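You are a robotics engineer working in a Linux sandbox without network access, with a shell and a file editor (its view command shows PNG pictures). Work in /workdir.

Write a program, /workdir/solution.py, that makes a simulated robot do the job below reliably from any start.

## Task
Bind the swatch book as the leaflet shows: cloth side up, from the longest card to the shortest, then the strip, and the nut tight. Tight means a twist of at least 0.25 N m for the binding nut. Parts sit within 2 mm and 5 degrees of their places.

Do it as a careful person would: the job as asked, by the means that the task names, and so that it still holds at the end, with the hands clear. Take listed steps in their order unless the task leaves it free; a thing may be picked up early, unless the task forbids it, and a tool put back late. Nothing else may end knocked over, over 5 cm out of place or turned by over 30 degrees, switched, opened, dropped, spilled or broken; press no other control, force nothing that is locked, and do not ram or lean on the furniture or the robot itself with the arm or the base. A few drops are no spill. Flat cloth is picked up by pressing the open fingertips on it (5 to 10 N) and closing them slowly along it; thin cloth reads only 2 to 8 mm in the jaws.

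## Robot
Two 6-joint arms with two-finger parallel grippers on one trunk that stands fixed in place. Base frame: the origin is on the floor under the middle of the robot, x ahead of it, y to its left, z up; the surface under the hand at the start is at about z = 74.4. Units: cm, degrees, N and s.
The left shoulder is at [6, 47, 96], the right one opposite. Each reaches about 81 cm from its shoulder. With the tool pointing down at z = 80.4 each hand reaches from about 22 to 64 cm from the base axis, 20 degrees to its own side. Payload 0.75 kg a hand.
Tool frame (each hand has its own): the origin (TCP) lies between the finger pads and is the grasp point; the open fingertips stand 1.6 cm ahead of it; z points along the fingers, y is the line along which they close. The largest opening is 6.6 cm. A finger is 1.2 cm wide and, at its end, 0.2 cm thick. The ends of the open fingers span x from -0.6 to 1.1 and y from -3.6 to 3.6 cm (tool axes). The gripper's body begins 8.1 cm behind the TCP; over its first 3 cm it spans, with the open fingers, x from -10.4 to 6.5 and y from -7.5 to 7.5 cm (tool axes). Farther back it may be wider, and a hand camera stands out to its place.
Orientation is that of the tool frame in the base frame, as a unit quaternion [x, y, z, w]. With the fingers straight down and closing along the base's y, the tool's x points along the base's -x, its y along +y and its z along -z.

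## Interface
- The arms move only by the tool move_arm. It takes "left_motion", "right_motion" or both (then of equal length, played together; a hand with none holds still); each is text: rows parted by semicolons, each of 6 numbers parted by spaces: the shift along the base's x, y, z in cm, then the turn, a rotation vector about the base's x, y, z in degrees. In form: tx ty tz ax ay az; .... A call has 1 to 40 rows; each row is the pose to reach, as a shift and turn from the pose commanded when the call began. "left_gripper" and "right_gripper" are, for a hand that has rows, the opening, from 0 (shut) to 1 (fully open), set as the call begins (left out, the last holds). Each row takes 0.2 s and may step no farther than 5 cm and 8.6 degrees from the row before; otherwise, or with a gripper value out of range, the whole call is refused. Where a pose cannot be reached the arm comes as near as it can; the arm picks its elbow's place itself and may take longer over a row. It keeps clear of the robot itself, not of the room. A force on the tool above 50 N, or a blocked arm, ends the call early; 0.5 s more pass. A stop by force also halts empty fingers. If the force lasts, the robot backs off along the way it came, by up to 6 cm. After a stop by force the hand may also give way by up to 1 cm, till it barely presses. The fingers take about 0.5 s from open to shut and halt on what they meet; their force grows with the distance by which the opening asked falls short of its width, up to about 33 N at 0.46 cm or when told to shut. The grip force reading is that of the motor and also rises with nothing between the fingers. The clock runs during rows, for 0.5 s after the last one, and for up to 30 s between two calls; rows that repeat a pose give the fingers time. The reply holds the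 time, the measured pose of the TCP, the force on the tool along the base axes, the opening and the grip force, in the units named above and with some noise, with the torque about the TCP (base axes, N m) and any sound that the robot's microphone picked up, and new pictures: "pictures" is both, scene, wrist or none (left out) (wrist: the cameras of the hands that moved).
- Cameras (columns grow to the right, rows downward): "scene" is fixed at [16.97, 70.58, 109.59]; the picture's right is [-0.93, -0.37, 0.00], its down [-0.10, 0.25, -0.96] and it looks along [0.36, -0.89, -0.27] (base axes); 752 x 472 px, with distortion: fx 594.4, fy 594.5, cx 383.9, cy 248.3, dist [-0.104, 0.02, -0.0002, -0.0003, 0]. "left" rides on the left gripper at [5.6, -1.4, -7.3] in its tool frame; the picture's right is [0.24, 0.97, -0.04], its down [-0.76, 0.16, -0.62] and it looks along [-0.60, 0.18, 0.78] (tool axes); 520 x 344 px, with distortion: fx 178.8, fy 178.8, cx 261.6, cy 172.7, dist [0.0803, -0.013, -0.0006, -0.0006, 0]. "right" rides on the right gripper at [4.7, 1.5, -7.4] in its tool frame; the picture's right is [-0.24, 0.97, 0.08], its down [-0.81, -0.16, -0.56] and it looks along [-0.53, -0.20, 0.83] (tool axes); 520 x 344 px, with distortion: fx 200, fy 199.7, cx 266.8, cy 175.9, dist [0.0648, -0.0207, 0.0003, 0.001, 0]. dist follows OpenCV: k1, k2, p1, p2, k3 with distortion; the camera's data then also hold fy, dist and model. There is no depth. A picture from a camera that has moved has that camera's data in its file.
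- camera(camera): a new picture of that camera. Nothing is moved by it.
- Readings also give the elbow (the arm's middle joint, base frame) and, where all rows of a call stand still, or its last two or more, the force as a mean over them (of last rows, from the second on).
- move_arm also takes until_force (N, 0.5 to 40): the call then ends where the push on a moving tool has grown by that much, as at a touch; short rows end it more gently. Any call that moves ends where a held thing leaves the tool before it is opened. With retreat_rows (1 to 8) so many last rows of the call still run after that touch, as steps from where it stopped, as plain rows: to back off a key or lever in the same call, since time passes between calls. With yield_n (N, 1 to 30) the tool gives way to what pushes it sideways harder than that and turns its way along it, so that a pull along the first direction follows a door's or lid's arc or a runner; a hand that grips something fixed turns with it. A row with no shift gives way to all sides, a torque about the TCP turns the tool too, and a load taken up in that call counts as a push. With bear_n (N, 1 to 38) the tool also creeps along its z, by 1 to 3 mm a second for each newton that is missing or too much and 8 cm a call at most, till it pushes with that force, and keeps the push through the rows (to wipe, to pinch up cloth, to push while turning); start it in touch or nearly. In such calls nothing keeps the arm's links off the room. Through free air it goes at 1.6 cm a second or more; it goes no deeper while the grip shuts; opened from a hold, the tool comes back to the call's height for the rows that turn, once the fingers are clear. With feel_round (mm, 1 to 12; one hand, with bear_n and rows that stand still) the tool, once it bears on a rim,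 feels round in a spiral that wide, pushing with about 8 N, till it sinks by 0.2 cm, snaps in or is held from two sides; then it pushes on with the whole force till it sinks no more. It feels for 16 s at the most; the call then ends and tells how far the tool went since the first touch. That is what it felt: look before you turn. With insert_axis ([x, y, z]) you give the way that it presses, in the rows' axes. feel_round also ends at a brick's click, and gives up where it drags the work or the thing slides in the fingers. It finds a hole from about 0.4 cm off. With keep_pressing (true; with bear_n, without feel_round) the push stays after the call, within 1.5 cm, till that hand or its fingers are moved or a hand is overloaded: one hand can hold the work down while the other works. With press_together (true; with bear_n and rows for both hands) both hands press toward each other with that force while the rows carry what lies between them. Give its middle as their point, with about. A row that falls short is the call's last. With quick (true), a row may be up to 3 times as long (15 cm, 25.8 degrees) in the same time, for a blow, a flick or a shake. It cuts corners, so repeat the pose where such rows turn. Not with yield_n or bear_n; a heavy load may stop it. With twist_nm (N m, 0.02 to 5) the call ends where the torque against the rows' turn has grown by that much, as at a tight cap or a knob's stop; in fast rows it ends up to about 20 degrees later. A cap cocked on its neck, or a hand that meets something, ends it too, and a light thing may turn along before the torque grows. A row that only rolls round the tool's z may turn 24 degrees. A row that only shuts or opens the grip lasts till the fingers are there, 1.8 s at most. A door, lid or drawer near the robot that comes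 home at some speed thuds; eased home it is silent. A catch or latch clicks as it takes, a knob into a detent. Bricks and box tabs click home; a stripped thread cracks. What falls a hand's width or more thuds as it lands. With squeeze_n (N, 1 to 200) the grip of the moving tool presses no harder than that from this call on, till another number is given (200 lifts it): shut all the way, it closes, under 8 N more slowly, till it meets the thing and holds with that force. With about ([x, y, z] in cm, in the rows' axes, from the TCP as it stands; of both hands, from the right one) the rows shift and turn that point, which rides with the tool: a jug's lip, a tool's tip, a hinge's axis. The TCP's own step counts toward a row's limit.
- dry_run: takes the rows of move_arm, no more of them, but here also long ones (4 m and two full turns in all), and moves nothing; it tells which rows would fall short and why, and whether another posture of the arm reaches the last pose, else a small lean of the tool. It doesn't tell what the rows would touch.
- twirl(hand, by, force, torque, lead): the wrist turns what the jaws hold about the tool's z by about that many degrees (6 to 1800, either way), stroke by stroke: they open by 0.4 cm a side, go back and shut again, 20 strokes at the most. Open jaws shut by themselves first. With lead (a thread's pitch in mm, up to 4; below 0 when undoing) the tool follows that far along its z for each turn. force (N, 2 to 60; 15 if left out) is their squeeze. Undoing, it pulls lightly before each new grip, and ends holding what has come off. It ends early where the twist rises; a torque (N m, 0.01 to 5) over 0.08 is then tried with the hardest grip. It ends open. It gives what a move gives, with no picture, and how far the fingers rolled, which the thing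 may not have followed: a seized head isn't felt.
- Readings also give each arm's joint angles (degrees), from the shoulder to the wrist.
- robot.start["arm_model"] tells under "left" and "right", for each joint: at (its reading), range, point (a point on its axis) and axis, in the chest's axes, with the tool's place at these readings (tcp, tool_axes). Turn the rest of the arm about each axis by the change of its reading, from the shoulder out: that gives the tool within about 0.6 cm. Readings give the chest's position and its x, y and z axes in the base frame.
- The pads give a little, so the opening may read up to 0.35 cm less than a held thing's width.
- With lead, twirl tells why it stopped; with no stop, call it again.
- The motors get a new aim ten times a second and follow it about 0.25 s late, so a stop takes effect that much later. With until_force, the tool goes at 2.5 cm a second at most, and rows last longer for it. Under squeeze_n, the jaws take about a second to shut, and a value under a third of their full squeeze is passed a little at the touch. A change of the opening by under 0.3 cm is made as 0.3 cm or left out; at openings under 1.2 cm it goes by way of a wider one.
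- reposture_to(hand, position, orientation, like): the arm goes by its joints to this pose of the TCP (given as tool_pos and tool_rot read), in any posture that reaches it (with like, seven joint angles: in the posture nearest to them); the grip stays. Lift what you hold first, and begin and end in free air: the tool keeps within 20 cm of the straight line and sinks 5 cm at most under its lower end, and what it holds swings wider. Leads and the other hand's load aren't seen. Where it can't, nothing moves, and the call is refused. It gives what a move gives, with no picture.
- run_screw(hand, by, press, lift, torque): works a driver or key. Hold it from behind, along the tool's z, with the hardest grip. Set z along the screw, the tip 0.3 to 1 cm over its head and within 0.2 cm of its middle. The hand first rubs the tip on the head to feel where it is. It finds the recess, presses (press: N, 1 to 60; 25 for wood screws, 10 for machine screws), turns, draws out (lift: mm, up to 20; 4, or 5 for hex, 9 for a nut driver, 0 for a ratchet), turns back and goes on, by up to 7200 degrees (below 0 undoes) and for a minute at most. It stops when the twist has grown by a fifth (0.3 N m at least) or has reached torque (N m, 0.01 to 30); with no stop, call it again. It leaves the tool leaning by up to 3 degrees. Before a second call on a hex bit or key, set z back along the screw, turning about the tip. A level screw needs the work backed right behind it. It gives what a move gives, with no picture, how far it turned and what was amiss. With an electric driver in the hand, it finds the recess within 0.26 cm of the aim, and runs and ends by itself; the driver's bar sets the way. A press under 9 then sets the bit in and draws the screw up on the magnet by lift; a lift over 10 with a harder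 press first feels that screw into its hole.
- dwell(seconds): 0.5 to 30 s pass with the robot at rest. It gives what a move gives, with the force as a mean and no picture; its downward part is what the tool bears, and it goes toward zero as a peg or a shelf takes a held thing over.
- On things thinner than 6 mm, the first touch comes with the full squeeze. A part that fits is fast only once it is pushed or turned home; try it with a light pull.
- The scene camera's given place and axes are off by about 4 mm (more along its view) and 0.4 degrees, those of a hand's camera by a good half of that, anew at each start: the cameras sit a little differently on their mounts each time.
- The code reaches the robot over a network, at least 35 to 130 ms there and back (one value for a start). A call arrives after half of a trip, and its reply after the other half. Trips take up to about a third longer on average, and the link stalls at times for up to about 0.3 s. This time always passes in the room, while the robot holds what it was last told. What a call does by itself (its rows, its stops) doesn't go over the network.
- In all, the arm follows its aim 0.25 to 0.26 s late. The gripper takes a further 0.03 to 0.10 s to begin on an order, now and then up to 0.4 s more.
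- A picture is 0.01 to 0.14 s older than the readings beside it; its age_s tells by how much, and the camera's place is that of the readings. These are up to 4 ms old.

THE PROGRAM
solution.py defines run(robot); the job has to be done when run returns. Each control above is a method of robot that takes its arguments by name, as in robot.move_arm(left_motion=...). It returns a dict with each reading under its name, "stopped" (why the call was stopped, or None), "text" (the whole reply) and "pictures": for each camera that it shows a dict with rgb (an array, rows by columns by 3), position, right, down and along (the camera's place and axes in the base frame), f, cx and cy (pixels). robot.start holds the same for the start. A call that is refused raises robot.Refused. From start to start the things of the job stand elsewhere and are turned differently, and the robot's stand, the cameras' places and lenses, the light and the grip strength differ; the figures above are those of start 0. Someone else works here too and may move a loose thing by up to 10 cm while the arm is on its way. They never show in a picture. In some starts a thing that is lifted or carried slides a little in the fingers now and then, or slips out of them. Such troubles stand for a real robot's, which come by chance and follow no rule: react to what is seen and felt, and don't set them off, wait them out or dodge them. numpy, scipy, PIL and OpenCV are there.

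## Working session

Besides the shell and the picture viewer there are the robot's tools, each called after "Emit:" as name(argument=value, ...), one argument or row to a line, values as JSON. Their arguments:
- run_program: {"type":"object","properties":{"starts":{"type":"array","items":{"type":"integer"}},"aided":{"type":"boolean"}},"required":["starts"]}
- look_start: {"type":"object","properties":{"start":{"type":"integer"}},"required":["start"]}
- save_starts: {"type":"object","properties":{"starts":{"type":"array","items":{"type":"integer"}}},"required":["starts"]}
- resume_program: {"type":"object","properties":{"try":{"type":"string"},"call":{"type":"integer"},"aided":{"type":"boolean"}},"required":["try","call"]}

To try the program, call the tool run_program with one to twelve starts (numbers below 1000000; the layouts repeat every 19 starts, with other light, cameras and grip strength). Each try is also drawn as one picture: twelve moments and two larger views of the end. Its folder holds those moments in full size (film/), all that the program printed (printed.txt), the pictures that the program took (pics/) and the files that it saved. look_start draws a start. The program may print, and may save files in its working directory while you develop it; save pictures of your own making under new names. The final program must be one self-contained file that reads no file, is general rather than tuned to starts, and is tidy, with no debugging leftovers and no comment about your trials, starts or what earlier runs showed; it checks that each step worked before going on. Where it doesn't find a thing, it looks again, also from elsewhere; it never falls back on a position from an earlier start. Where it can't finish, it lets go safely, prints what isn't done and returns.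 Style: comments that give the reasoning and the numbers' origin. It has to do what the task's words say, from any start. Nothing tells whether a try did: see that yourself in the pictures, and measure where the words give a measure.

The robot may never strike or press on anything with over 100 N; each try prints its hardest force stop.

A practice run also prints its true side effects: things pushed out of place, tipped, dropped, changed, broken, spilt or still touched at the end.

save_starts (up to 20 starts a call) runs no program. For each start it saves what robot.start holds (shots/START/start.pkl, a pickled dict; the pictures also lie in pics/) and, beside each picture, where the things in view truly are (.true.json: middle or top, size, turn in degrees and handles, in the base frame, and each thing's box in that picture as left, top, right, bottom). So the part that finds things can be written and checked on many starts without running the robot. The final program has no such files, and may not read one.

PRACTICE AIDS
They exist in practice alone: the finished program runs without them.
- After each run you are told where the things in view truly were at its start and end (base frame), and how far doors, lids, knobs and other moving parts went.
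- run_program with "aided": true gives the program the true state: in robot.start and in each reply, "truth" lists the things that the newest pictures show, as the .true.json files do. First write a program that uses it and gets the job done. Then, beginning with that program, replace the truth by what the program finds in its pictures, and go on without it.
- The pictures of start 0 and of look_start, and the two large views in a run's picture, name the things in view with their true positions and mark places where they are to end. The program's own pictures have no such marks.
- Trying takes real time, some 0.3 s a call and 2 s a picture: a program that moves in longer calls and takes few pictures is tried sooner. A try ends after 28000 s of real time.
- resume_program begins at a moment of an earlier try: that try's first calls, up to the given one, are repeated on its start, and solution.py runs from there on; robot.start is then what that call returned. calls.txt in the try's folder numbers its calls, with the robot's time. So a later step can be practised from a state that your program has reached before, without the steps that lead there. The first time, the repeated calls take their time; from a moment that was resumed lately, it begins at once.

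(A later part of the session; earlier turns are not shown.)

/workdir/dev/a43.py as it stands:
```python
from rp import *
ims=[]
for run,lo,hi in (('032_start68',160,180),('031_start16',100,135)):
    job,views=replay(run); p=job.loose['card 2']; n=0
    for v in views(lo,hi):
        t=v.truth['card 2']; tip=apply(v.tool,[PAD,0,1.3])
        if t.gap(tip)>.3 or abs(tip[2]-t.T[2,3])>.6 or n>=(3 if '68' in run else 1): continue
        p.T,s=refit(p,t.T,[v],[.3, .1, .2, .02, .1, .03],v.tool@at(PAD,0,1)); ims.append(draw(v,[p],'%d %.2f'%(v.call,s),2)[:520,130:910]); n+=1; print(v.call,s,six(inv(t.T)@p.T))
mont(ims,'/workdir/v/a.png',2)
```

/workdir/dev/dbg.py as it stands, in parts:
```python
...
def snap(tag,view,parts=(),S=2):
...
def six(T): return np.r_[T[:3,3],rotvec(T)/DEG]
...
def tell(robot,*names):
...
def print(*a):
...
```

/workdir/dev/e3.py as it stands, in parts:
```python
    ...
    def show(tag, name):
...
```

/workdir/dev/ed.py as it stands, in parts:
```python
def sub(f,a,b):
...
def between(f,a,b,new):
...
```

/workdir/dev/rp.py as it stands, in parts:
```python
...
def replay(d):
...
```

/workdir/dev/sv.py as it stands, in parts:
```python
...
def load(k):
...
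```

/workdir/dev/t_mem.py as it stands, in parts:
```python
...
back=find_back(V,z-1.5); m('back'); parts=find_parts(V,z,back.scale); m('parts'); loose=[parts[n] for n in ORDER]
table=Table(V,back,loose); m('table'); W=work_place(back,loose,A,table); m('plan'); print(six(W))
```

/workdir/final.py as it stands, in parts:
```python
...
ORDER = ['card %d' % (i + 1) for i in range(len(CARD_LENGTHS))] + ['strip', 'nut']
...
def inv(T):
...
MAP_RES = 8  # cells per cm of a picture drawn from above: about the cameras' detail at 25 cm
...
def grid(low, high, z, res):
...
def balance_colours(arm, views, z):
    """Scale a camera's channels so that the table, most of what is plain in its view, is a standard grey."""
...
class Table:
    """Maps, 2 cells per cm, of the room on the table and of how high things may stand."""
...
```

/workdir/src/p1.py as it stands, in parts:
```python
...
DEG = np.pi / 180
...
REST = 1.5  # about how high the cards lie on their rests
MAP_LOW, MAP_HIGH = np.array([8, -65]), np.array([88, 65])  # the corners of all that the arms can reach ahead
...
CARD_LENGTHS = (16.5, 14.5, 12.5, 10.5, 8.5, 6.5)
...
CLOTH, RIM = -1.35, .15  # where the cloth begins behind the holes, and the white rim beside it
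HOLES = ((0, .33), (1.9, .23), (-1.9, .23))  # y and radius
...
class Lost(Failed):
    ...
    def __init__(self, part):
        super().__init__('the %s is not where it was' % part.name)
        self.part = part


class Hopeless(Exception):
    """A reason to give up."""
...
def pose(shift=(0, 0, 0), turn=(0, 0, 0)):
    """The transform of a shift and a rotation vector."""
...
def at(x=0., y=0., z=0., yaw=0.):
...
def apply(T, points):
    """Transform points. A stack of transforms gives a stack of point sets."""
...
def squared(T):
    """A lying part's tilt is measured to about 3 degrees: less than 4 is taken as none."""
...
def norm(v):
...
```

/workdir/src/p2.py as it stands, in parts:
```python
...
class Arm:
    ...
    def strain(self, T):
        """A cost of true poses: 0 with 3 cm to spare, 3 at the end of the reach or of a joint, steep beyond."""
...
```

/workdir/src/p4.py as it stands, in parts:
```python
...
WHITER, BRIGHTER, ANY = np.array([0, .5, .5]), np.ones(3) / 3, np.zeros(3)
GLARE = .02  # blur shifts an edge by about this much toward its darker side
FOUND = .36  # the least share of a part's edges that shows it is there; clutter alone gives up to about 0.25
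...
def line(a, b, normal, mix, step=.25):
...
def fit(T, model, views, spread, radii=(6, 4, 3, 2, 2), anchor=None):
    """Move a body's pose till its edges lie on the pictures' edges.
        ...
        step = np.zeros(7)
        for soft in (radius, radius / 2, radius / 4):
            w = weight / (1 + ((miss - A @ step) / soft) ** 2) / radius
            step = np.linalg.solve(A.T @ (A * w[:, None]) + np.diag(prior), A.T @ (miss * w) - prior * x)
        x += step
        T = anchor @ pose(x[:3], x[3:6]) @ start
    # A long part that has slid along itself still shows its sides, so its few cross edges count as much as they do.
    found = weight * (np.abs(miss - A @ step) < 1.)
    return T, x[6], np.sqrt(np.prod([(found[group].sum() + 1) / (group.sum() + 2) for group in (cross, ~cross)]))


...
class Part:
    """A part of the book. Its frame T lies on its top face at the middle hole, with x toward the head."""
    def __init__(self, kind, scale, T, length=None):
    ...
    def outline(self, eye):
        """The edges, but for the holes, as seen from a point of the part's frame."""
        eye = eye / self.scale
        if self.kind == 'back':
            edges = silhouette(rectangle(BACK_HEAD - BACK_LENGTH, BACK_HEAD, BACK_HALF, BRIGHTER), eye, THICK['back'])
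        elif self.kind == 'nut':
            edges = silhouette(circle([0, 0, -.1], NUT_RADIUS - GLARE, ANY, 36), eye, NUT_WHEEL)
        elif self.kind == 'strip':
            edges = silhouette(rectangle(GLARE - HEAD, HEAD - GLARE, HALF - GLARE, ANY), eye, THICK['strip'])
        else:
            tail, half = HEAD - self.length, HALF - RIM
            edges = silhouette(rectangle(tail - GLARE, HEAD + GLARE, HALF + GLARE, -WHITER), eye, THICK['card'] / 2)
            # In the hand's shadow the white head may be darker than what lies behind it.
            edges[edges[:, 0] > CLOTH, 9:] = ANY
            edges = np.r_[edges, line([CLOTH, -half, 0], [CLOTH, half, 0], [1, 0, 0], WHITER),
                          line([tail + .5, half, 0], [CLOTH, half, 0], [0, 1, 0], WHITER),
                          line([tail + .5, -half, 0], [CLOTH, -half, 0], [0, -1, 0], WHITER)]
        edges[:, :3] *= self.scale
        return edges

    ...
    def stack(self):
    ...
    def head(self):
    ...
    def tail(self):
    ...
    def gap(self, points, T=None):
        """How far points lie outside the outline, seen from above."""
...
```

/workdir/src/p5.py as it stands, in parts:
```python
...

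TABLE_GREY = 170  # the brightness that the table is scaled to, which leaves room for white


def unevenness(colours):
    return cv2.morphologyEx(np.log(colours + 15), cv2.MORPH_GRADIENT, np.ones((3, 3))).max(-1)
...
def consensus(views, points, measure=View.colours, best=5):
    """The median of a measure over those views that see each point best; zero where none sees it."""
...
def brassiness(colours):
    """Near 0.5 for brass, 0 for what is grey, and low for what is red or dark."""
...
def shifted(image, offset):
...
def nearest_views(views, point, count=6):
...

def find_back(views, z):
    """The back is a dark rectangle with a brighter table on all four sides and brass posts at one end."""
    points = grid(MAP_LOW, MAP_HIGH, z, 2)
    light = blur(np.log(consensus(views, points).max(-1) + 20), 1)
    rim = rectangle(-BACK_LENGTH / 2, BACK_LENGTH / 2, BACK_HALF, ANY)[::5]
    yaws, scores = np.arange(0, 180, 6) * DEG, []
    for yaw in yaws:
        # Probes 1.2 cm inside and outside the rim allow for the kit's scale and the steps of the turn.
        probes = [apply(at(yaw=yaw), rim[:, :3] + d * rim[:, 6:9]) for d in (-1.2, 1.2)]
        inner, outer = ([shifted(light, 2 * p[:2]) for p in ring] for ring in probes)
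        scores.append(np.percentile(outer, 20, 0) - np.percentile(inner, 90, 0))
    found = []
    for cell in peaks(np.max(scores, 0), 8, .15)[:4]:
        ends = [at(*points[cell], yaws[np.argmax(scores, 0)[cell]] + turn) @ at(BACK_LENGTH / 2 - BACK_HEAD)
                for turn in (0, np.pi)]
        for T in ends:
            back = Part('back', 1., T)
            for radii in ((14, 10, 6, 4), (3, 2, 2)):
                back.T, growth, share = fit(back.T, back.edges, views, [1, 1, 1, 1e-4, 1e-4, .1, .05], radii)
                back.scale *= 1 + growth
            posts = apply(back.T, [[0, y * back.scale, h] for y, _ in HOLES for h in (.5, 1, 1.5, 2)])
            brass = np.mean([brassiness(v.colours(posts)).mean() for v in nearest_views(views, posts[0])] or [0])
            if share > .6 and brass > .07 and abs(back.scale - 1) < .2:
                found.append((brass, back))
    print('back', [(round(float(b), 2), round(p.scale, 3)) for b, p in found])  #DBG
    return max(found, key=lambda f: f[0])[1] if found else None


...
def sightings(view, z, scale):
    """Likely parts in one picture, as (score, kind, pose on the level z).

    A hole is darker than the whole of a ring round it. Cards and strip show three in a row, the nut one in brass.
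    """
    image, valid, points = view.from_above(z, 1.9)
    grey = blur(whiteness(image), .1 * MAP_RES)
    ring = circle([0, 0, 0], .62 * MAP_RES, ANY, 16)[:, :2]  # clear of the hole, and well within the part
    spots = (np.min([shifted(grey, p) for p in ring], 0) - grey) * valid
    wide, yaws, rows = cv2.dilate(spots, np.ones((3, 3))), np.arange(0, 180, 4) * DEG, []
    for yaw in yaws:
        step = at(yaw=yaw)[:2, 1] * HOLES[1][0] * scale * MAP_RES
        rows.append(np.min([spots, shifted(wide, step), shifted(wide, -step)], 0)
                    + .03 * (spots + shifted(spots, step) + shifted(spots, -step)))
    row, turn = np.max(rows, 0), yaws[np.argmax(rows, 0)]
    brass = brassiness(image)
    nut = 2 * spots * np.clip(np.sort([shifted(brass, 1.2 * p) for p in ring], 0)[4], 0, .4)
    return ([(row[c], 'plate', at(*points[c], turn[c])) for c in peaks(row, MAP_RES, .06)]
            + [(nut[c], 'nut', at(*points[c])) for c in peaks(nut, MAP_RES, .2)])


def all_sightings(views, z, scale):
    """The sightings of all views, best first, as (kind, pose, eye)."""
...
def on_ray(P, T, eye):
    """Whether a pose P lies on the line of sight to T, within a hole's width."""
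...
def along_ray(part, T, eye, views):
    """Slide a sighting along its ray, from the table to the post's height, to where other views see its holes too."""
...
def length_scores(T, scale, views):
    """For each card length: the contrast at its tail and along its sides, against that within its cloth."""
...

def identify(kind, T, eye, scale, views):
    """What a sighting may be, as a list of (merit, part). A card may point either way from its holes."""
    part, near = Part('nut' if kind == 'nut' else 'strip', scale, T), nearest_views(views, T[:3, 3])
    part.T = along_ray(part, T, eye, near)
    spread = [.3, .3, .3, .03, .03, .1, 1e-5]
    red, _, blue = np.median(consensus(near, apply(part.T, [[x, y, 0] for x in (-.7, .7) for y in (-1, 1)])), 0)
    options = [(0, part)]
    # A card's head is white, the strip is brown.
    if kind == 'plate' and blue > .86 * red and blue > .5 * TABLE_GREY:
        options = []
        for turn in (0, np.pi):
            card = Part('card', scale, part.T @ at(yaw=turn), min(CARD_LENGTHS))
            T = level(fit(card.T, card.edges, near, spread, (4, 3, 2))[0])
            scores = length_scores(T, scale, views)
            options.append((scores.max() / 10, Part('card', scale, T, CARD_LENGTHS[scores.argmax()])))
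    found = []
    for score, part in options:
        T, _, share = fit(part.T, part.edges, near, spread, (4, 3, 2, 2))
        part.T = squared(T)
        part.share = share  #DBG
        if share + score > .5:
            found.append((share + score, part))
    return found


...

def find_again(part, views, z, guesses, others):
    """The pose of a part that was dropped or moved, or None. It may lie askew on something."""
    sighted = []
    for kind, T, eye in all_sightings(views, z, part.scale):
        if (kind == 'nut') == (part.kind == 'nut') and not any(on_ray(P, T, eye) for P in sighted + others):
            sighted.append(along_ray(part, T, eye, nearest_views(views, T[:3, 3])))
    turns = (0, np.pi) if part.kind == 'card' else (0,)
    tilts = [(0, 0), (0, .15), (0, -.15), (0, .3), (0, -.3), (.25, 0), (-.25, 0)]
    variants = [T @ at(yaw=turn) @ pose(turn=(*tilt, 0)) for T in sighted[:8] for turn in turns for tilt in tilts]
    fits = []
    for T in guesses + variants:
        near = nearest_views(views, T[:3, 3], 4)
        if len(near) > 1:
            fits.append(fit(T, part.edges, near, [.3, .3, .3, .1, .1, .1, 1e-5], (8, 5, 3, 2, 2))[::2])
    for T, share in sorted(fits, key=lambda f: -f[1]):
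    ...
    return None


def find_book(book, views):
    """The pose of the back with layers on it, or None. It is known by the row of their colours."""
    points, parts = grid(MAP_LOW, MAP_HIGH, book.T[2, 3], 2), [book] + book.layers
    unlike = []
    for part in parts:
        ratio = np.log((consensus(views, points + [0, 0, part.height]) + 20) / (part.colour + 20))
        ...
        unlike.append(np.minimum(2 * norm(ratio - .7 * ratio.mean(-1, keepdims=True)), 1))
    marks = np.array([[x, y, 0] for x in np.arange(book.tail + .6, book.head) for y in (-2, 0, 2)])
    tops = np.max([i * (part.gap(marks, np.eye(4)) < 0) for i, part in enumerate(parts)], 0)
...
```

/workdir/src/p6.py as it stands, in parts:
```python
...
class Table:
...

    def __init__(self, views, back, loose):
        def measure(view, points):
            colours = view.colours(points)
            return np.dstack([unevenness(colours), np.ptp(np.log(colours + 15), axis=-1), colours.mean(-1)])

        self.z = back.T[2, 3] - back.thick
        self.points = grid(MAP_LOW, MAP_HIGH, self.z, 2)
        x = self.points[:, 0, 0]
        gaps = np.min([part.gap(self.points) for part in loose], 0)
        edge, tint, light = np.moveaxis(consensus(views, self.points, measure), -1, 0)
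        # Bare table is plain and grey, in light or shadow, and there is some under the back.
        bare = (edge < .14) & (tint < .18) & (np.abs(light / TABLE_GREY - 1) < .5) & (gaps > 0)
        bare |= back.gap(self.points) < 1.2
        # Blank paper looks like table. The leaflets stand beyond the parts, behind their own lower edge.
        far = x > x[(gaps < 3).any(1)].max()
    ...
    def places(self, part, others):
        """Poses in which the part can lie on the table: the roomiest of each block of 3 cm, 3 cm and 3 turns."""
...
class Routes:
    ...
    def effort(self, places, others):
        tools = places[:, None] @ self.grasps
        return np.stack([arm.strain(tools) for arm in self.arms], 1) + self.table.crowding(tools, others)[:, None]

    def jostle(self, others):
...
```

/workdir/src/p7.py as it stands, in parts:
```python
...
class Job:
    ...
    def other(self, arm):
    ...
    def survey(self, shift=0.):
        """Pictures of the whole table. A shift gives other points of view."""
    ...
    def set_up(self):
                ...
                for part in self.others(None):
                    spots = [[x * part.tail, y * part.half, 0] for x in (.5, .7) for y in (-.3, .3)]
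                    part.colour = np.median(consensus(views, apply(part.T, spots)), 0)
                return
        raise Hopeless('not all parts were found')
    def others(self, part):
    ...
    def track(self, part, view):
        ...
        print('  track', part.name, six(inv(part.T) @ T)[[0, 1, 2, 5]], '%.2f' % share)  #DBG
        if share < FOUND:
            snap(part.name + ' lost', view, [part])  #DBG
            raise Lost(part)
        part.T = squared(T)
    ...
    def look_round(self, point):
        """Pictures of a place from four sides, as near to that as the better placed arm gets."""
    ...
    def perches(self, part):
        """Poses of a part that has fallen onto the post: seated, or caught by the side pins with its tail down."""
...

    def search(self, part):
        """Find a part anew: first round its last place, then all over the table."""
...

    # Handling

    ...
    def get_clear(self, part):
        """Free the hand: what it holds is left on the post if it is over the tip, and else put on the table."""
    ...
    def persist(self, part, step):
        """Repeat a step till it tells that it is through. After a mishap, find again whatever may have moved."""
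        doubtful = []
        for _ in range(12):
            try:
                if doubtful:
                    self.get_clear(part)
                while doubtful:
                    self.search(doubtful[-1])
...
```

View /workdir/v/a.png

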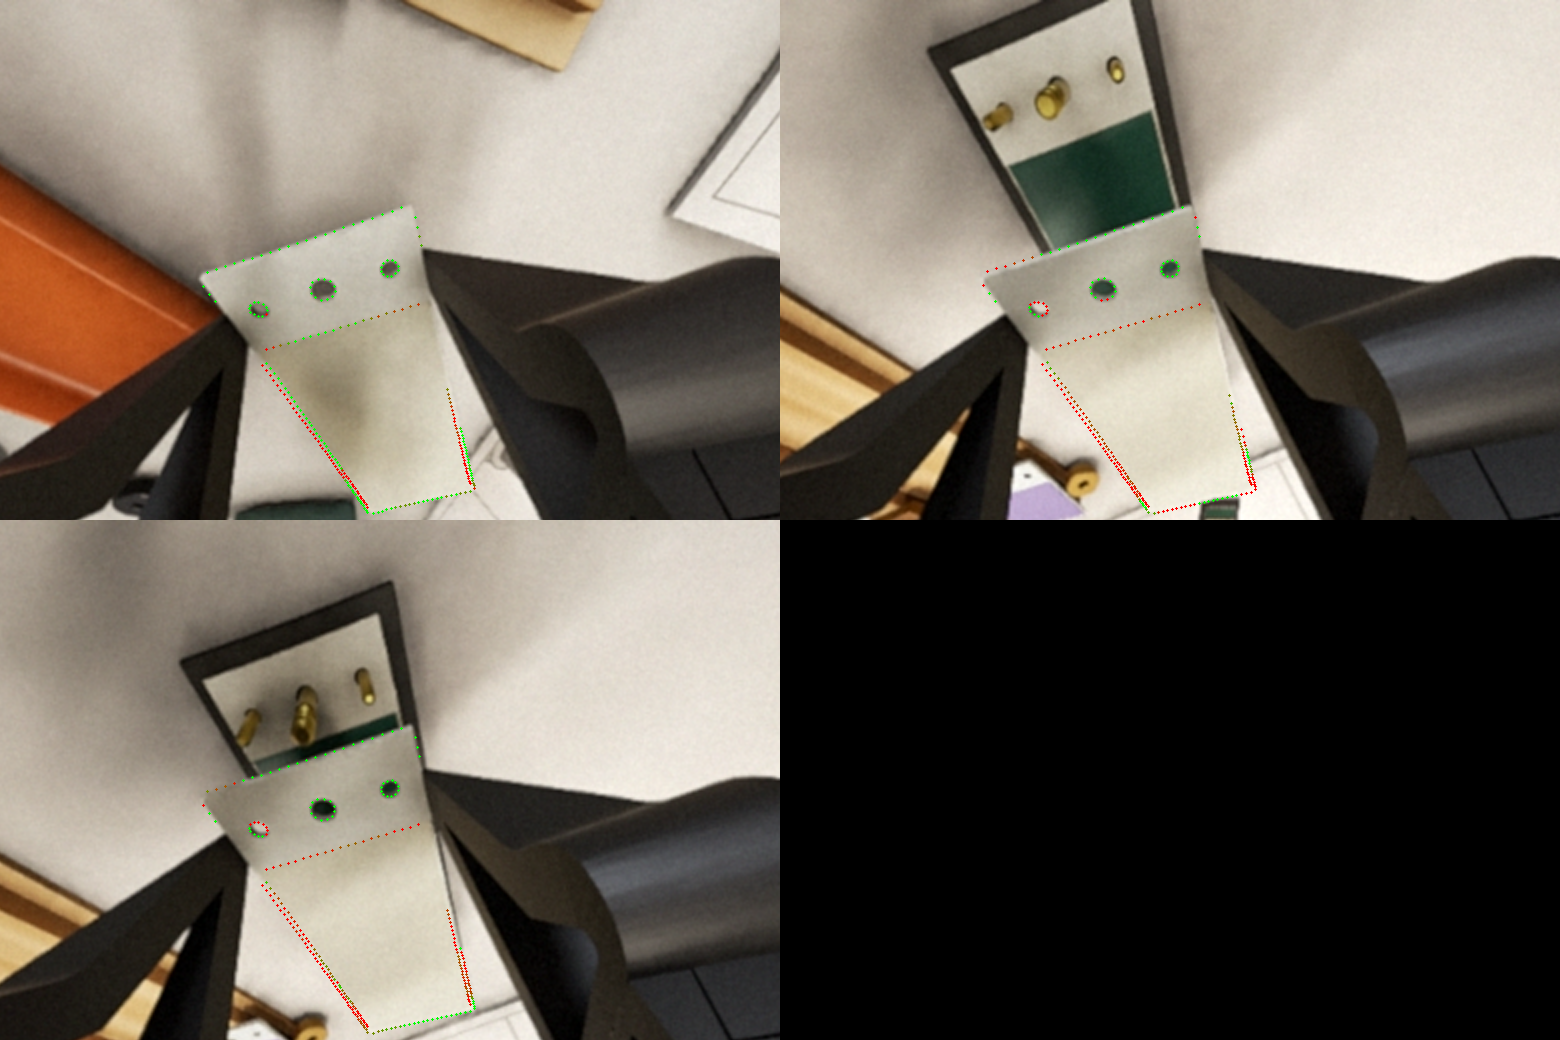

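```bash
cd /workdir/dev && python3 - <<'E'
import pickle,glob,numpy as np
for f in sorted(glob.glob('/workdir/v/job_03*.pkl')):
    E,b,lo,tb=pickle.load(open(f,'rb')); print([int(p['colour'][1:].mean()) for p in lo.values()])
from ed import *
f='src/p4.py'
between(f,"            # In the hand's shadow the white head","        edges[:, :3] *= self.scale",'''            # In the hand's shadow the white head may be darker than what lies behind it. So may a pale cloth, whose
            # border hardly shows on the white card.
            pale = self.colour is not None and self.colour @ WHITER > .9 * TABLE_GREY
            edges[pale | (edges[:, 0] > CLOTH), 9:] = ANY
            if not pale:
                edges = np.r_[edges, line([CLOTH, -half, 0], [CLOTH, half, 0], [1, 0, 0], WHITER),
                              line([tail + .5, half, 0], [CLOTH, half, 0], [0, 1, 0], WHITER),
                              line([tail + .5, -half, 0], [CLOTH, -half, 0], [0, -1, 0], WHITER)]
''')
sub(f,"GLARE = .02","TABLE_GREY = 170  # the brightness that the table is scaled to, which leaves room for white\nGLARE = .02")
sub('src/p5.py',"\nTABLE_GREY = 170  # the brightness that the table is scaled to, which leaves room for white\n\n","")
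sub(f,'''    return T, x[6], np.sqrt(np.prod([(found[group].sum() + 1) / (group.sum() + 2) for group in (cross, ~cross)]))
''','''    share = np.sqrt(np.prod([(found[group].sum() + 1) / (group.sum() + 2) for group in (cross, ~cross)]))
    return T, x[6], share * min(len(found) / 20, 1)  # a few points prove little
''')

f='src/p5.py'
between(f,"    wide, yaws, rows = cv2.dilate","    brass = brassiness(image)",'''    wide, row, turn = cv2.dilate(spots, np.ones((3, 3))), np.zeros_like(spots), np.zeros_like(spots)
    for yaw in np.arange(0, 180, 4) * DEG:
        step = at(yaw=yaw)[:2, 1] * HOLES[1][0] * scale * MAP_RES
        three = (np.min([spots, shifted(wide, step), shifted(wide, -step)], 0)
                 + .03 * (spots + shifted(spots, step) + shifted(spots, -step)))
        turn[three > row] = yaw
        row = np.maximum(row, three)
''')
sub(f,"def identify(",'''def is_white(T, views):
    """Whether the face round a row of holes is a card's white head. The strip has the same outline, but is brown."""
    red, _, blue = np.median(consensus(views, apply(T, [[x, y, 0] for x in (-.7, .7) for y in (-1, 1)])), 0)
    return blue > .86 * red and blue > .5 * TABLE_GREY


def identify(''')
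sub(f,'''    red, _, blue = np.median(consensus(near, apply(part.T, [[x, y, 0] for x in (-.7, .7) for y in (-1, 1)])), 0)
    options = [(0, part)]
    # A card's head is white, the strip is brown.
    if kind == 'plate' and blue > .86 * red and blue > .5 * TABLE_GREY:
''','''    options = [(0, part)]
    if kind == 'plate' and is_white(part.T, near):
''')
between(f,"def find_again(","def find_book(",'''def is_itself(part, T, views):
    """Whether what fits a part's edges at a pose is not some other part with the same head."""
    if part.kind == 'card':
        return is_white(T, views) and CARD_LENGTHS[length_scores(T, part.scale, views).argmax()] == part.length
    return part.kind != 'strip' or not is_white(T, views)


def best_match(part, guesses, views, taken, least):
    """The best fit of a part from these poses, with at least this share of edges and not at a taken place, or None."""
    fits = []
    for T in guesses:
        near = nearest_views(views, T[:3, 3], 4)
        if len(near) > 1:
            fits.append(fit(T, part.edges, near, [.3, .3, .3, .1, .1, .1, 1e-5], (8, 5, 3, 2, 2))[::2])
    for T, share in sorted(fits, key=lambda f: -f[1]):
        part.share = share  #DBG
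        if share > least and all(norm((T - P)[:3, 3]) > 1 for P in taken) and is_itself(part, T, views):
            return squared(T)
    return None


def sighted_poses(part, seen, views, taken):
    """The poses that sightings leave open for a part that was dropped or moved. It may lie askew on something."""
    sighted = []
    for kind, T, eye in seen:
        if (kind == 'nut') == (part.kind == 'nut') and not any(on_ray(P, T, eye) for P in sighted + taken):
            sighted.append(along_ray(part, T, eye, nearest_views(views, T[:3, 3])))
    turns = (0, np.pi) if part.kind == 'card' else (0,)
    tilts = [(0, 0), (0, .15), (0, -.15), (0, .3), (0, -.3), (.25, 0), (-.25, 0)]
    return [T @ at(yaw=turn) @ pose(turn=(*tilt, 0)) for T in sighted[:8] for turn in turns for tilt in tilts]


''')
sub(f,'''    """The pose of the back with layers on it, or None. It is known by the row of their colours."""
''','''    """The pose of the back with whatever layers are on it, or None. They are known by the row of their colours."""
    if not book.layers:
        found = find_back(views, book.T[2, 3])
        return found.T if found else None
''')

f='src/p6.py'
between(f,"    def __init__(self, views, back, loose):","        edge, tint, light",'''    def __init__(self, views, back, loose):
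        self.z = back.T[2, 3] - back.thick
        self.points = grid(MAP_LOW, MAP_HIGH, self.z, 2)
        self.gaps = np.full(self.points.shape[:2], np.inf)  # to where any loose part lies or lay
        self.update(views, back, loose)

    def update(self, views, back, loose):
        def measure(view, points):
            colours = view.colours(points)
            return np.dstack([unevenness(colours), np.ptp(np.log(colours + 15), axis=-1), colours.mean(-1)])

        x = self.points[:, 0, 0]
        gaps = self.gaps = np.min([self.gaps] + [part.gap(self.points) for part in loose], 0)
''')
sub(f," < .5) & (gaps > 0)\n"," < .5)\n        for part in loose:\n            bare &= part.gap(self.points) > 0\n")
sub(f,'''        tools = places[:, None] @ self.grasps
        return np.stack([arm.strain(tools) for arm in self.arms], 1) + self.table.crowding(tools, others)[:, None]
''','''        costs = []
        for some in np.array_split(places, len(places) // 200 + 1):  # in batches, to spare memory
            tools = some[:, None] @ self.grasps
            crowding = self.table.crowding(tools, others)
            costs.append(np.stack([arm.strain(tools) + crowding for arm in self.arms], 1))
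        return np.concatenate(costs)
''')

f='src/p7.py'
between(f,"    def search(self, part):","    # Handling",'''    def locate(self, views):
        """Bring all poses up to date. Returns the parts that these views don't show."""
        missing, seen = self.others(None), None
        for anywhere in (False, True):
            for part in missing[:]:
                taken = [other.T for other in self.loose.values() if other not in missing]
                if not anywhere:
                    T = best_match(part, [part.T], views, taken, .65)
                elif part is self.back:
                    T = find_book(part, views, self.table.z + part.thick)
                else:
                    seen = seen or all_sightings(views, self.table.z + REST, part.scale)
                    guesses = [part.T] + self.perches(part) + sighted_poses(part, seen, views, taken)
                    T = best_match(part, guesses, views, taken, .5)
                if anywhere: print('search', part.name, T is not None and six(T), '%.2f' % getattr(part, 'share', 0))  #DBG
                if T is not None:
                    part.T = T
                    missing.remove(part)
                    if anywhere: snap(part.name + ' found', nearest_views(views, T[:3, 3])[0], [part])  #DBG
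        return missing

    def search(self, part):
        """After a mishap, find a part and all else anew: a rest may have been moved with all that lies on it."""
        views = self.look_round(part.T[:3, 3])
        for shift in (0, 3, -3):
            views += self.survey(shift)
            missing = self.locate(views)
            if part not in missing and self.back not in missing:
                self.table.update(views, self.back, self.others(self.back))
                return
        raise Hopeless('the %s is nowhere to be seen' % missing[0].name)

''')
between(f,"        doubtful = []\n","        self.get_clear(part)\n        raise Hopeless",'''        mishap = False
        for _ in range(12):
            try:
                if mishap:
                    self.get_clear(part)
                    self.search(part)
                    mishap = False
                if step(part):
                    return
            except (Failed, self.robot.Refused) as error:
                print('Trying again:', error)
                tell(self.robot, 'swatch', 'binding'); print('call', len(self.robot.log))  #DBG
                mishap = True
''')
sub(f,'''        if share < FOUND:
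            snap(part.name + ' lost', view, [part])  #DBG
''','''        # What is found far from a loose part's place may be its neighbour, if their rest was moved.
        if share < FOUND or part is not self.back and norm((T - part.T)[:3, 3]) > 1.2:
            snap(part.name + ' lost', view, [part])  #DBG
''')
sub('src/p1.py',"        self.part = part\n","")
f='src/p5.py'
sub(f,"def find_book(book, views):","def find_book(book, views, z):")
sub(f,"find_back(views, book.T[2, 3])","find_back(views, z)")
sub(f,"grid(MAP_LOW, MAP_HIGH, book.T[2, 3], 2)","grid(MAP_LOW, MAP_HIGH, z, 2)")
E
sh final.sh; grep -h -A1 " leg " ../runs/03[0-2]*/log.txt | grep "^ track" | grep -v back | tr -d '[]' | awk '{n=($2=="card")?4:3; d=sqrt($n^2+$(n+1)^2); if(d>.6) print}' | head -20; python3 t_mem.py 9
```

```text
[116, 214, 62, 121, 193, 52, 72, 146]
[109, 186, 97, 99, 163, 43, 62, 124]
[86, 177, 50, 74, 140, 28, 55, 159]
[94, 190, 51, 73, 158, 34, 88, 112]
[116, 200, 87, 105, 168, 49, 72, 129]
[100, 171, 57, 98, 157, 39, 58, 109]
[124, 237, 75, 115, 198, 52, 61, 122]
[96, 165, 72, 84, 141, 30, 77, 93]
undefined set() unused {'_'}
1735 final.py
 track nut  0.06 -0.67 0. 11.46 0.77
 track nut  2.07 -0.16 -0. -0.  0.21
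 track card 4 -1.29 0.66 0. 4.58 0.27
 track card 6 -1.89 0.26 0. 4.95 0.11
load [0, 0] 158 1s
match 1217 [0, 97] 341 9s
cal [0, 2] 341 13s
back [(0.22, np.float64(0.928))]
back [0, 36] 341 16s
parts [0, 126] 341 51s
table [2, 37] 341 52s
plan [2, 209] 457 85s
[ 32.     5.    75.45   0.     0.   174.  ]
```

```bash
cd /workdir/dev && cat > t_loc.py <<'E'
from sv import *
snap=lambda *a:None
rng=np.random.default_rng(1)
for k in range(int(sys.argv[1]),19,2):
    A,V,T,P=load(k); z=np.median(P[:,2])
    for a in A: balance_colours(a,[v for v in V if v.arm is a],z-2)
    parts={n:Part(*p) for n,p in pickle.load(open('/workdir/v/found_%d.pkl'%k,'rb')).items()}
    for p in parts.values(): p.colour=np.median(consensus(V,apply(p.T,[[x*p.tail,y*p.half,0] for x in (.5,.7) for y in (-.3,.3)])),0)
    job=Job.__new__(Job); job.back=parts['back']; job.loose={n:parts[n] for n in ORDER}; job.table=Table(V,job.back,list(job.loose.values()))
    T0={n:p.T for n,p in parts.items()}; out=[]
    import off; off.print=lambda *a:None; off.snap=snap
    for mode in (0,1):
        if mode:
            for n,p in parts.items(): a=rng.uniform(0,7); p.T=at(*rng.uniform(2,10)*np.array([np.cos(a),np.sin(a)]))@T0[n]
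            parts['card 3'].T=T0['card 1']; parts['card 4'].T=T0['card 6']; parts['strip'].T=T0['card 5']
        t0=time.time(); m=job.locate(V)
        out.append(([p.name for p in m],[n for n,p in parts.items() if p not in m and (norm((p.T-T0[n])[:3,3])>.4 or p.kind=='card' and p.T[:3,0]@T0[n][:3,0]<.99)],'%.0fs'%(time.time()-t0)))
    _b=__import__('builtins'); _b.print(k,out)
E
(python3 t_loc.py 0 > /tmp/f0.txt 2>&1 & python3 t_loc.py 1 >/tmp/f1.txt 2>&1; wait); cat /tmp/f0.txt /tmp/f1.txt; rm -f d0*.jpg; python3 a43.py
```

```text
0 [([], [], '0s'), ([], [], '38s')]
2 [([], [], '0s'), ([], [], '38s')]
4 [([], [], '0s'), ([], [], '40s')]
6 [([], [], '0s'), ([], [], '41s')]
8 [([], [], '0s'), ([], [], '38s')]
10 [([], [], '1s'), (['card 3'], ['card 1'], '40s')]
12 [([], [], '0s'), ([], [], '44s')]
14 [([], [], '0s'), (['card 1'], [], '42s')]
16 [([], [], '1s'), ([], [], '43s')]
18 [([], [], '0s'), ([], [], '41s')]
1 [([], [], '0s'), ([], [], '43s')]
3 [([], [], '0s'), ([], [], '38s')]
5 [([], [], '0s'), ([], [], '39s')]
7 [([], [], '1s'), (['card 1'], [], '42s')]
9 [([], [], '0s'), ([], [], '40s')]
11 [([], [], '0s'), ([], [], '44s')]
13 [([], [], '0s'), ([], [], '43s')]
15 [([], [], '1s'), ([], [], '43s')]
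17 [([], [], '0s'), ([], [], '42s')]
163 0.8817947857738425 [ 0.04  0.18  0.   -0.21 -0.11 -0.13]
168 0.48514839054088776 [ 0.23 -0.   -0.11 -0.49 -0.12 -0.31]
170 0.5817080348792139 [ 0.17  0.07 -0.12 -1.19  0.01  0.33]
```

```bash
cd /workdir/dev && cat > a44.py <<'E'
from sv import *
for k in (7,10,14):
    A,V,T,P=load(k); z=np.median(P[:,2])
    for a in A: balance_colours(a,[v for v in V if v.arm is a],z-2)
    parts={n:Part(*p) for n,p in pickle.load(open('/workdir/v/found_%d.pkl'%k,'rb')).items()}
    p=parts['card 1']; seen=all_sightings(V,parts['back'].T[2,3]-.4+REST,p.scale); G=sighted_poses(p,seen,V,[])
    print(k,len(seen),np.array([norm((g-p.T)[:3,3]) for g in G[::14]]))
    for g in G:
        if norm((g-p.T)[:3,3])<1:
            T,_,s=fit(g,p.edges,nearest_views(V,g[:3,3],4),[.3,.3,.3,.1,.1,.1,1e-5],(8,5,3,2,2))
            if s>.5: print('  ',six(inv(p.T)@T),'%.2f'%s,is_white(T,V),length_scores(T,p.scale,V),np.median(consensus(V,apply(T,[[x,y,0] for x in (-.7,.7) for y in (-1,1)])),0)); break
E
python3 a44.py
```

```text
7 65 [23.38 18.75  9.82 27.02 43.41 41.65 50.53 20.24]
10 79 [17.69 19.32 13.27 27.86 39.05 20.8  37.48 17.16]
14 91 [11.68  8.56 26.65 33.32 14.82 36.24 24.81 26.49]
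```

```bash
cd /workdir/dev && python3 - <<'E'
from ed import *
f='src/p5.py'
sub(f,"sighted[:8]","sighted[:20]")
between(f,"def is_itself(","def best_match(",'''def colour_of(part, T, views):
    """The colour of a part toward its tail."""
    spots = [[x * part.tail, y * part.half, 0] for x in (.5, .7) for y in (-.3, .3)]
    return np.median(consensus(views, apply(T, spots)), 0)


def unlikeness(colours, colour):
    """0 for the same colour, about 1 for clearly another. Shadows change the brightness, so the hue counts more."""
    ratio = np.log((colours + 20) / (colour + 20))
    return 2 * norm(ratio - .7 * ratio.mean(-1, keepdims=True))


def is_itself(part, T, views):
    """Whether what fits a part's edges at a pose is not some other part with the same head."""
    if part.kind == 'card':
        return (is_white(T, views) and unlikeness(colour_of(part, T, views), part.colour) < 1.2
                and CARD_LENGTHS[length_scores(T, part.scale, views).argmax()] == part.length)
    return part.kind != 'strip' or not is_white(T, views)


''')
between(f,"    unlike = []\n","    marks = np.array([[x, y, 0] for x in np.arange(book.tail","""    unlike = [np.minimum(unlikeness(consensus(views, points + [0, 0, part.height]), part.colour), 1) for part in parts]
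""")
sub('src/p7.py','''                    spots = [[x * part.tail, y * part.half, 0] for x in (.5, .7) for y in (-.3, .3)]
                    part.colour = np.median(consensus(views, apply(part.T, spots)), 0)
''','''                    part.colour = colour_of(part, part.T, views)
''')
E
sed -i 's/for k in range(int(sys.argv\[1\]),19,2):/for k in map(int,sys.argv[1:]):/' t_loc.py
cat > a45.py <<'E'
from rp import *
for run,lo,hi in (('032_start68',79,93),('032_start68',191,205),('032_start68',240,254),('032_start68',283,298),('032_start58',94,110),('032_start62',52,110),('032_start59',323,350)):
    job,views=replay(run); V=list(views(lo,hi)); o=[]
    for n in ORDER[:6]:
        T=V[-1].truth[n].T; p=job.loose[n]
        if len(nearest_views(V,T[:3,3]))>1 and norm(nearest_views(V,T[:3,3])[0].eye-T[:3,3])<32: o.append('%s %.2f %s'%(n[-1],unlikeness(colour_of(p,T,V),p.colour),is_itself(p,T,V)))
    print(run,lo,o)
E
(python3 t_loc.py 7 10 14 > /tmp/f0.txt 2>&1 & python3 a45.py >/tmp/f1.txt 2>&1; wait); cat /tmp/f0.txt /tmp/f1.txt; sh final.sh; sh mk.sh
```

```text
7 [([], [], '0s'), ([], [], '69s')]
10 [([], [], '0s'), ([], [], '81s')]
14 [([], [], '0s'), ([], [], '81s')]
032_start68 79 ['1 0.31 False', '3 0.43 False', '4 0.14 True', '6 0.13 True']
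032_start68 191 ['1 0.67 False', '2 0.03 True', '3 0.40 False']
032_start68 240 ['1 1.28 False', '2 1.26 False', '3 0.29 False', '4 0.14 False', '6 0.19 True']
032_start68 283 ['1 1.41 False', '2 1.28 False', '3 0.34 False', '4 0.01 False', '6 1.12 False']
032_start58 94 ['1 0.12 True', '2 0.02 True', '5 0.07 False']
032_start62 52 ['1 0.13 False', '2 0.03 True', '3 0.19 True', '4 0.02 True', '5 0.02 True', '6 0.06 True']
032_start59 323 ['1 1.14 False', '2 0.76 False', '3 1.57 False', '4 0.12 False', '5 0.17 True', '6 0.06 True']
undefined set() unused {'_'}
1743 final.py
```

```bash
cd /workdir/dev && cat > a45.py <<'E'
from rp import *
for run,lo,hi in (('032_start68',79,93),('032_start68',191,205),('032_start68',240,254),('032_start68',370,385),('032_start58',94,110),('032_start62',52,110),('032_start59',323,350)):
    job,views=replay(run); V=list(views(lo,hi)); o=[]
    for n in ORDER[:7]:
        T=V[-1].truth[n].T; p=job.loose[n]; near=nearest_views(V,T[:3,3],4)
        if len(near)>1 and norm(near[0].eye-T[:3,3])<32 and norm((T-V[-1].truth['back'].T)[:2,3])>1:
            T,_,s=fit(T,p.edges,near,[.3, .3, .3, .1, .1, .1, 1e-5], (8, 5, 3, 2, 2)); r,g,b=np.median(consensus(V, apply(T, [[x, y, 0] for x in (-.7, .7) for y in (-1, 1)])), 0)
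            o.append('%s s%.2f b/r%.2f b%d %s'%(n[-1],s,b/r,b,is_itself(p,T,V)))
    print(run,lo,o)
E
python3 a45.py
```

```text
032_start68 79 ['1 s0.79 b/r1.02 b179 True', '3 s0.75 b/r1.04 b181 True', '4 s0.89 b/r0.99 b169 True', '6 s0.91 b/r0.99 b174 True']
032_start68 191 ['3 s0.78 b/r1.06 b187 True']
032_start68 240 ['4 s0.74 b/r1.01 b169 True', '6 s0.80 b/r1.01 b168 True']
032_start68 370 ['6 s0.60 b/r0.99 b163 True']
032_start58 94 ['2 s0.99 b/r0.96 b181 True', '5 s0.63 b/r0.99 b200 False', 'p s0.97 b/r0.53 b51 True']
032_start62 52 ['1 s0.91 b/r0.95 b231 True', '2 s0.99 b/r0.95 b206 True', '3 s0.90 b/r0.95 b212 True', '4 s0.89 b/r0.94 b230 True', '5 s0.97 b/r0.95 b212 True', '6 s0.86 b/r0.95 b230 True', 'p s0.88 b/r0.58 b65 True']
032_start59 323 ['5 s0.74 b/r0.98 b192 True', '6 s0.87 b/r0.98 b196 True']
```

```bash
cd /workdir && ls && ls runs | tail -20 && cat dev/mk.sh dev/final.sh dev/sum.sh
```

```text
dev
final.py
pics
runs
shots
solution.py
src
start0
v
030_start8
030_start9
031_start15
031_start16
031_start17
031_start18
031_start3
031_start70
032_start57
032_start58
032_start59
032_start60
032_start61
032_start62
032_start63
032_start64
032_start65
032_start66
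032_start67
032_start68
cd /workdir; cat src/p*.py dev/dbg.py "$@" dev/rec.py > solution.py
cd /workdir; cat src/p*.py | grep -v '#DBG$' > final.py; awk 'length>120{print "long line "FNR}' final.py; python3 -c "
import ast,builtins
t=ast.parse(open('final.py').read())
st={n.id for n in ast.walk(t) if isinstance(n,ast.Name) and isinstance(n.ctx,ast.Store)}|{n.name for n in ast.walk(t) if isinstance(n,(ast.FunctionDef,ast.ClassDef))}|{n.arg for n in ast.walk(t) if isinstance(n,ast.arg)}|{(a.asname or a.name) for n in ast.walk(t) if isinstance(n,(ast.Import,ast.ImportFrom)) for a in n.names}|{n.name for n in ast.walk(t) if isinstance(n,ast.ExceptHandler) and n.name}
ld={n.id for n in ast.walk(t) if isinstance(n,ast.Name) and isinstance(n.ctx,ast.Load)}
at={n.attr for n in ast.walk(t) if isinstance(n,ast.Attribute) and isinstance(n.ctx,ast.Load)}
print('undefined',ld-st-set(dir(builtins)),'unused',st-ld-at)
for f in ast.walk(t):
    if isinstance(f,ast.FunctionDef):
        s={n.id for n in ast.walk(f) if isinstance(n,ast.Name) and isinstance(n.ctx,ast.Store)}|{a.arg for a in f.args.args}; l={n.id for n in ast.walk(f) if isinstance(n,ast.Name) and isinstance(n.ctx,ast.Load)}
        if s-l-{'_','self'}: print(f.name,'unused',s-l-{'_','self'})
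"; wc -l final.py
# sum.sh RUN : one-line-per-part digest
for d in /workdir/runs/$1*; do echo "== $(basename $d)"; awk '
/ leg /{printf "\n%s %s %s", $1,$2,$3; if($1=="card")printf " %s",$4; lo=1}
/^ (track|hand|inspect)/{v=($1=="hand")?$(NF-1):$NF; if(v<.62) printf " {%s %s}",($1=="track"?$2:$1),v}
/^ hidden/{printf " H"} /^ peck/{printf " p"} /^ pull/{printf " pull"} /^ down/{if($3>.4)printf " STUCK"}
/^ seat/{gsub(/[][]/,""); printf " z%s",$4} /^hold/{printf "\nhold %s",$2} /^ press/{printf " pr"} /^ settled/{printf "S"} /^ spin/{printf "."} /^ twists/{printf "T"; t2=t1; t1=$0}
/^ nut over/{printf "\n%s\n%s\n%s",t2,t1,$0} /^(Trying|search|Stopped)/{printf "\n  !%s",substr($0,1,90)} /^call/{printf " @%s",$2} END{print ""}' $d/log.txt | sed 's/ leg//' | awk 'BEGIN{ORS=""} /^(card|strip|nut|back|hold)/{print " | " $0; next} NF{print "\n" $0} END{print "\n"}'; done
```

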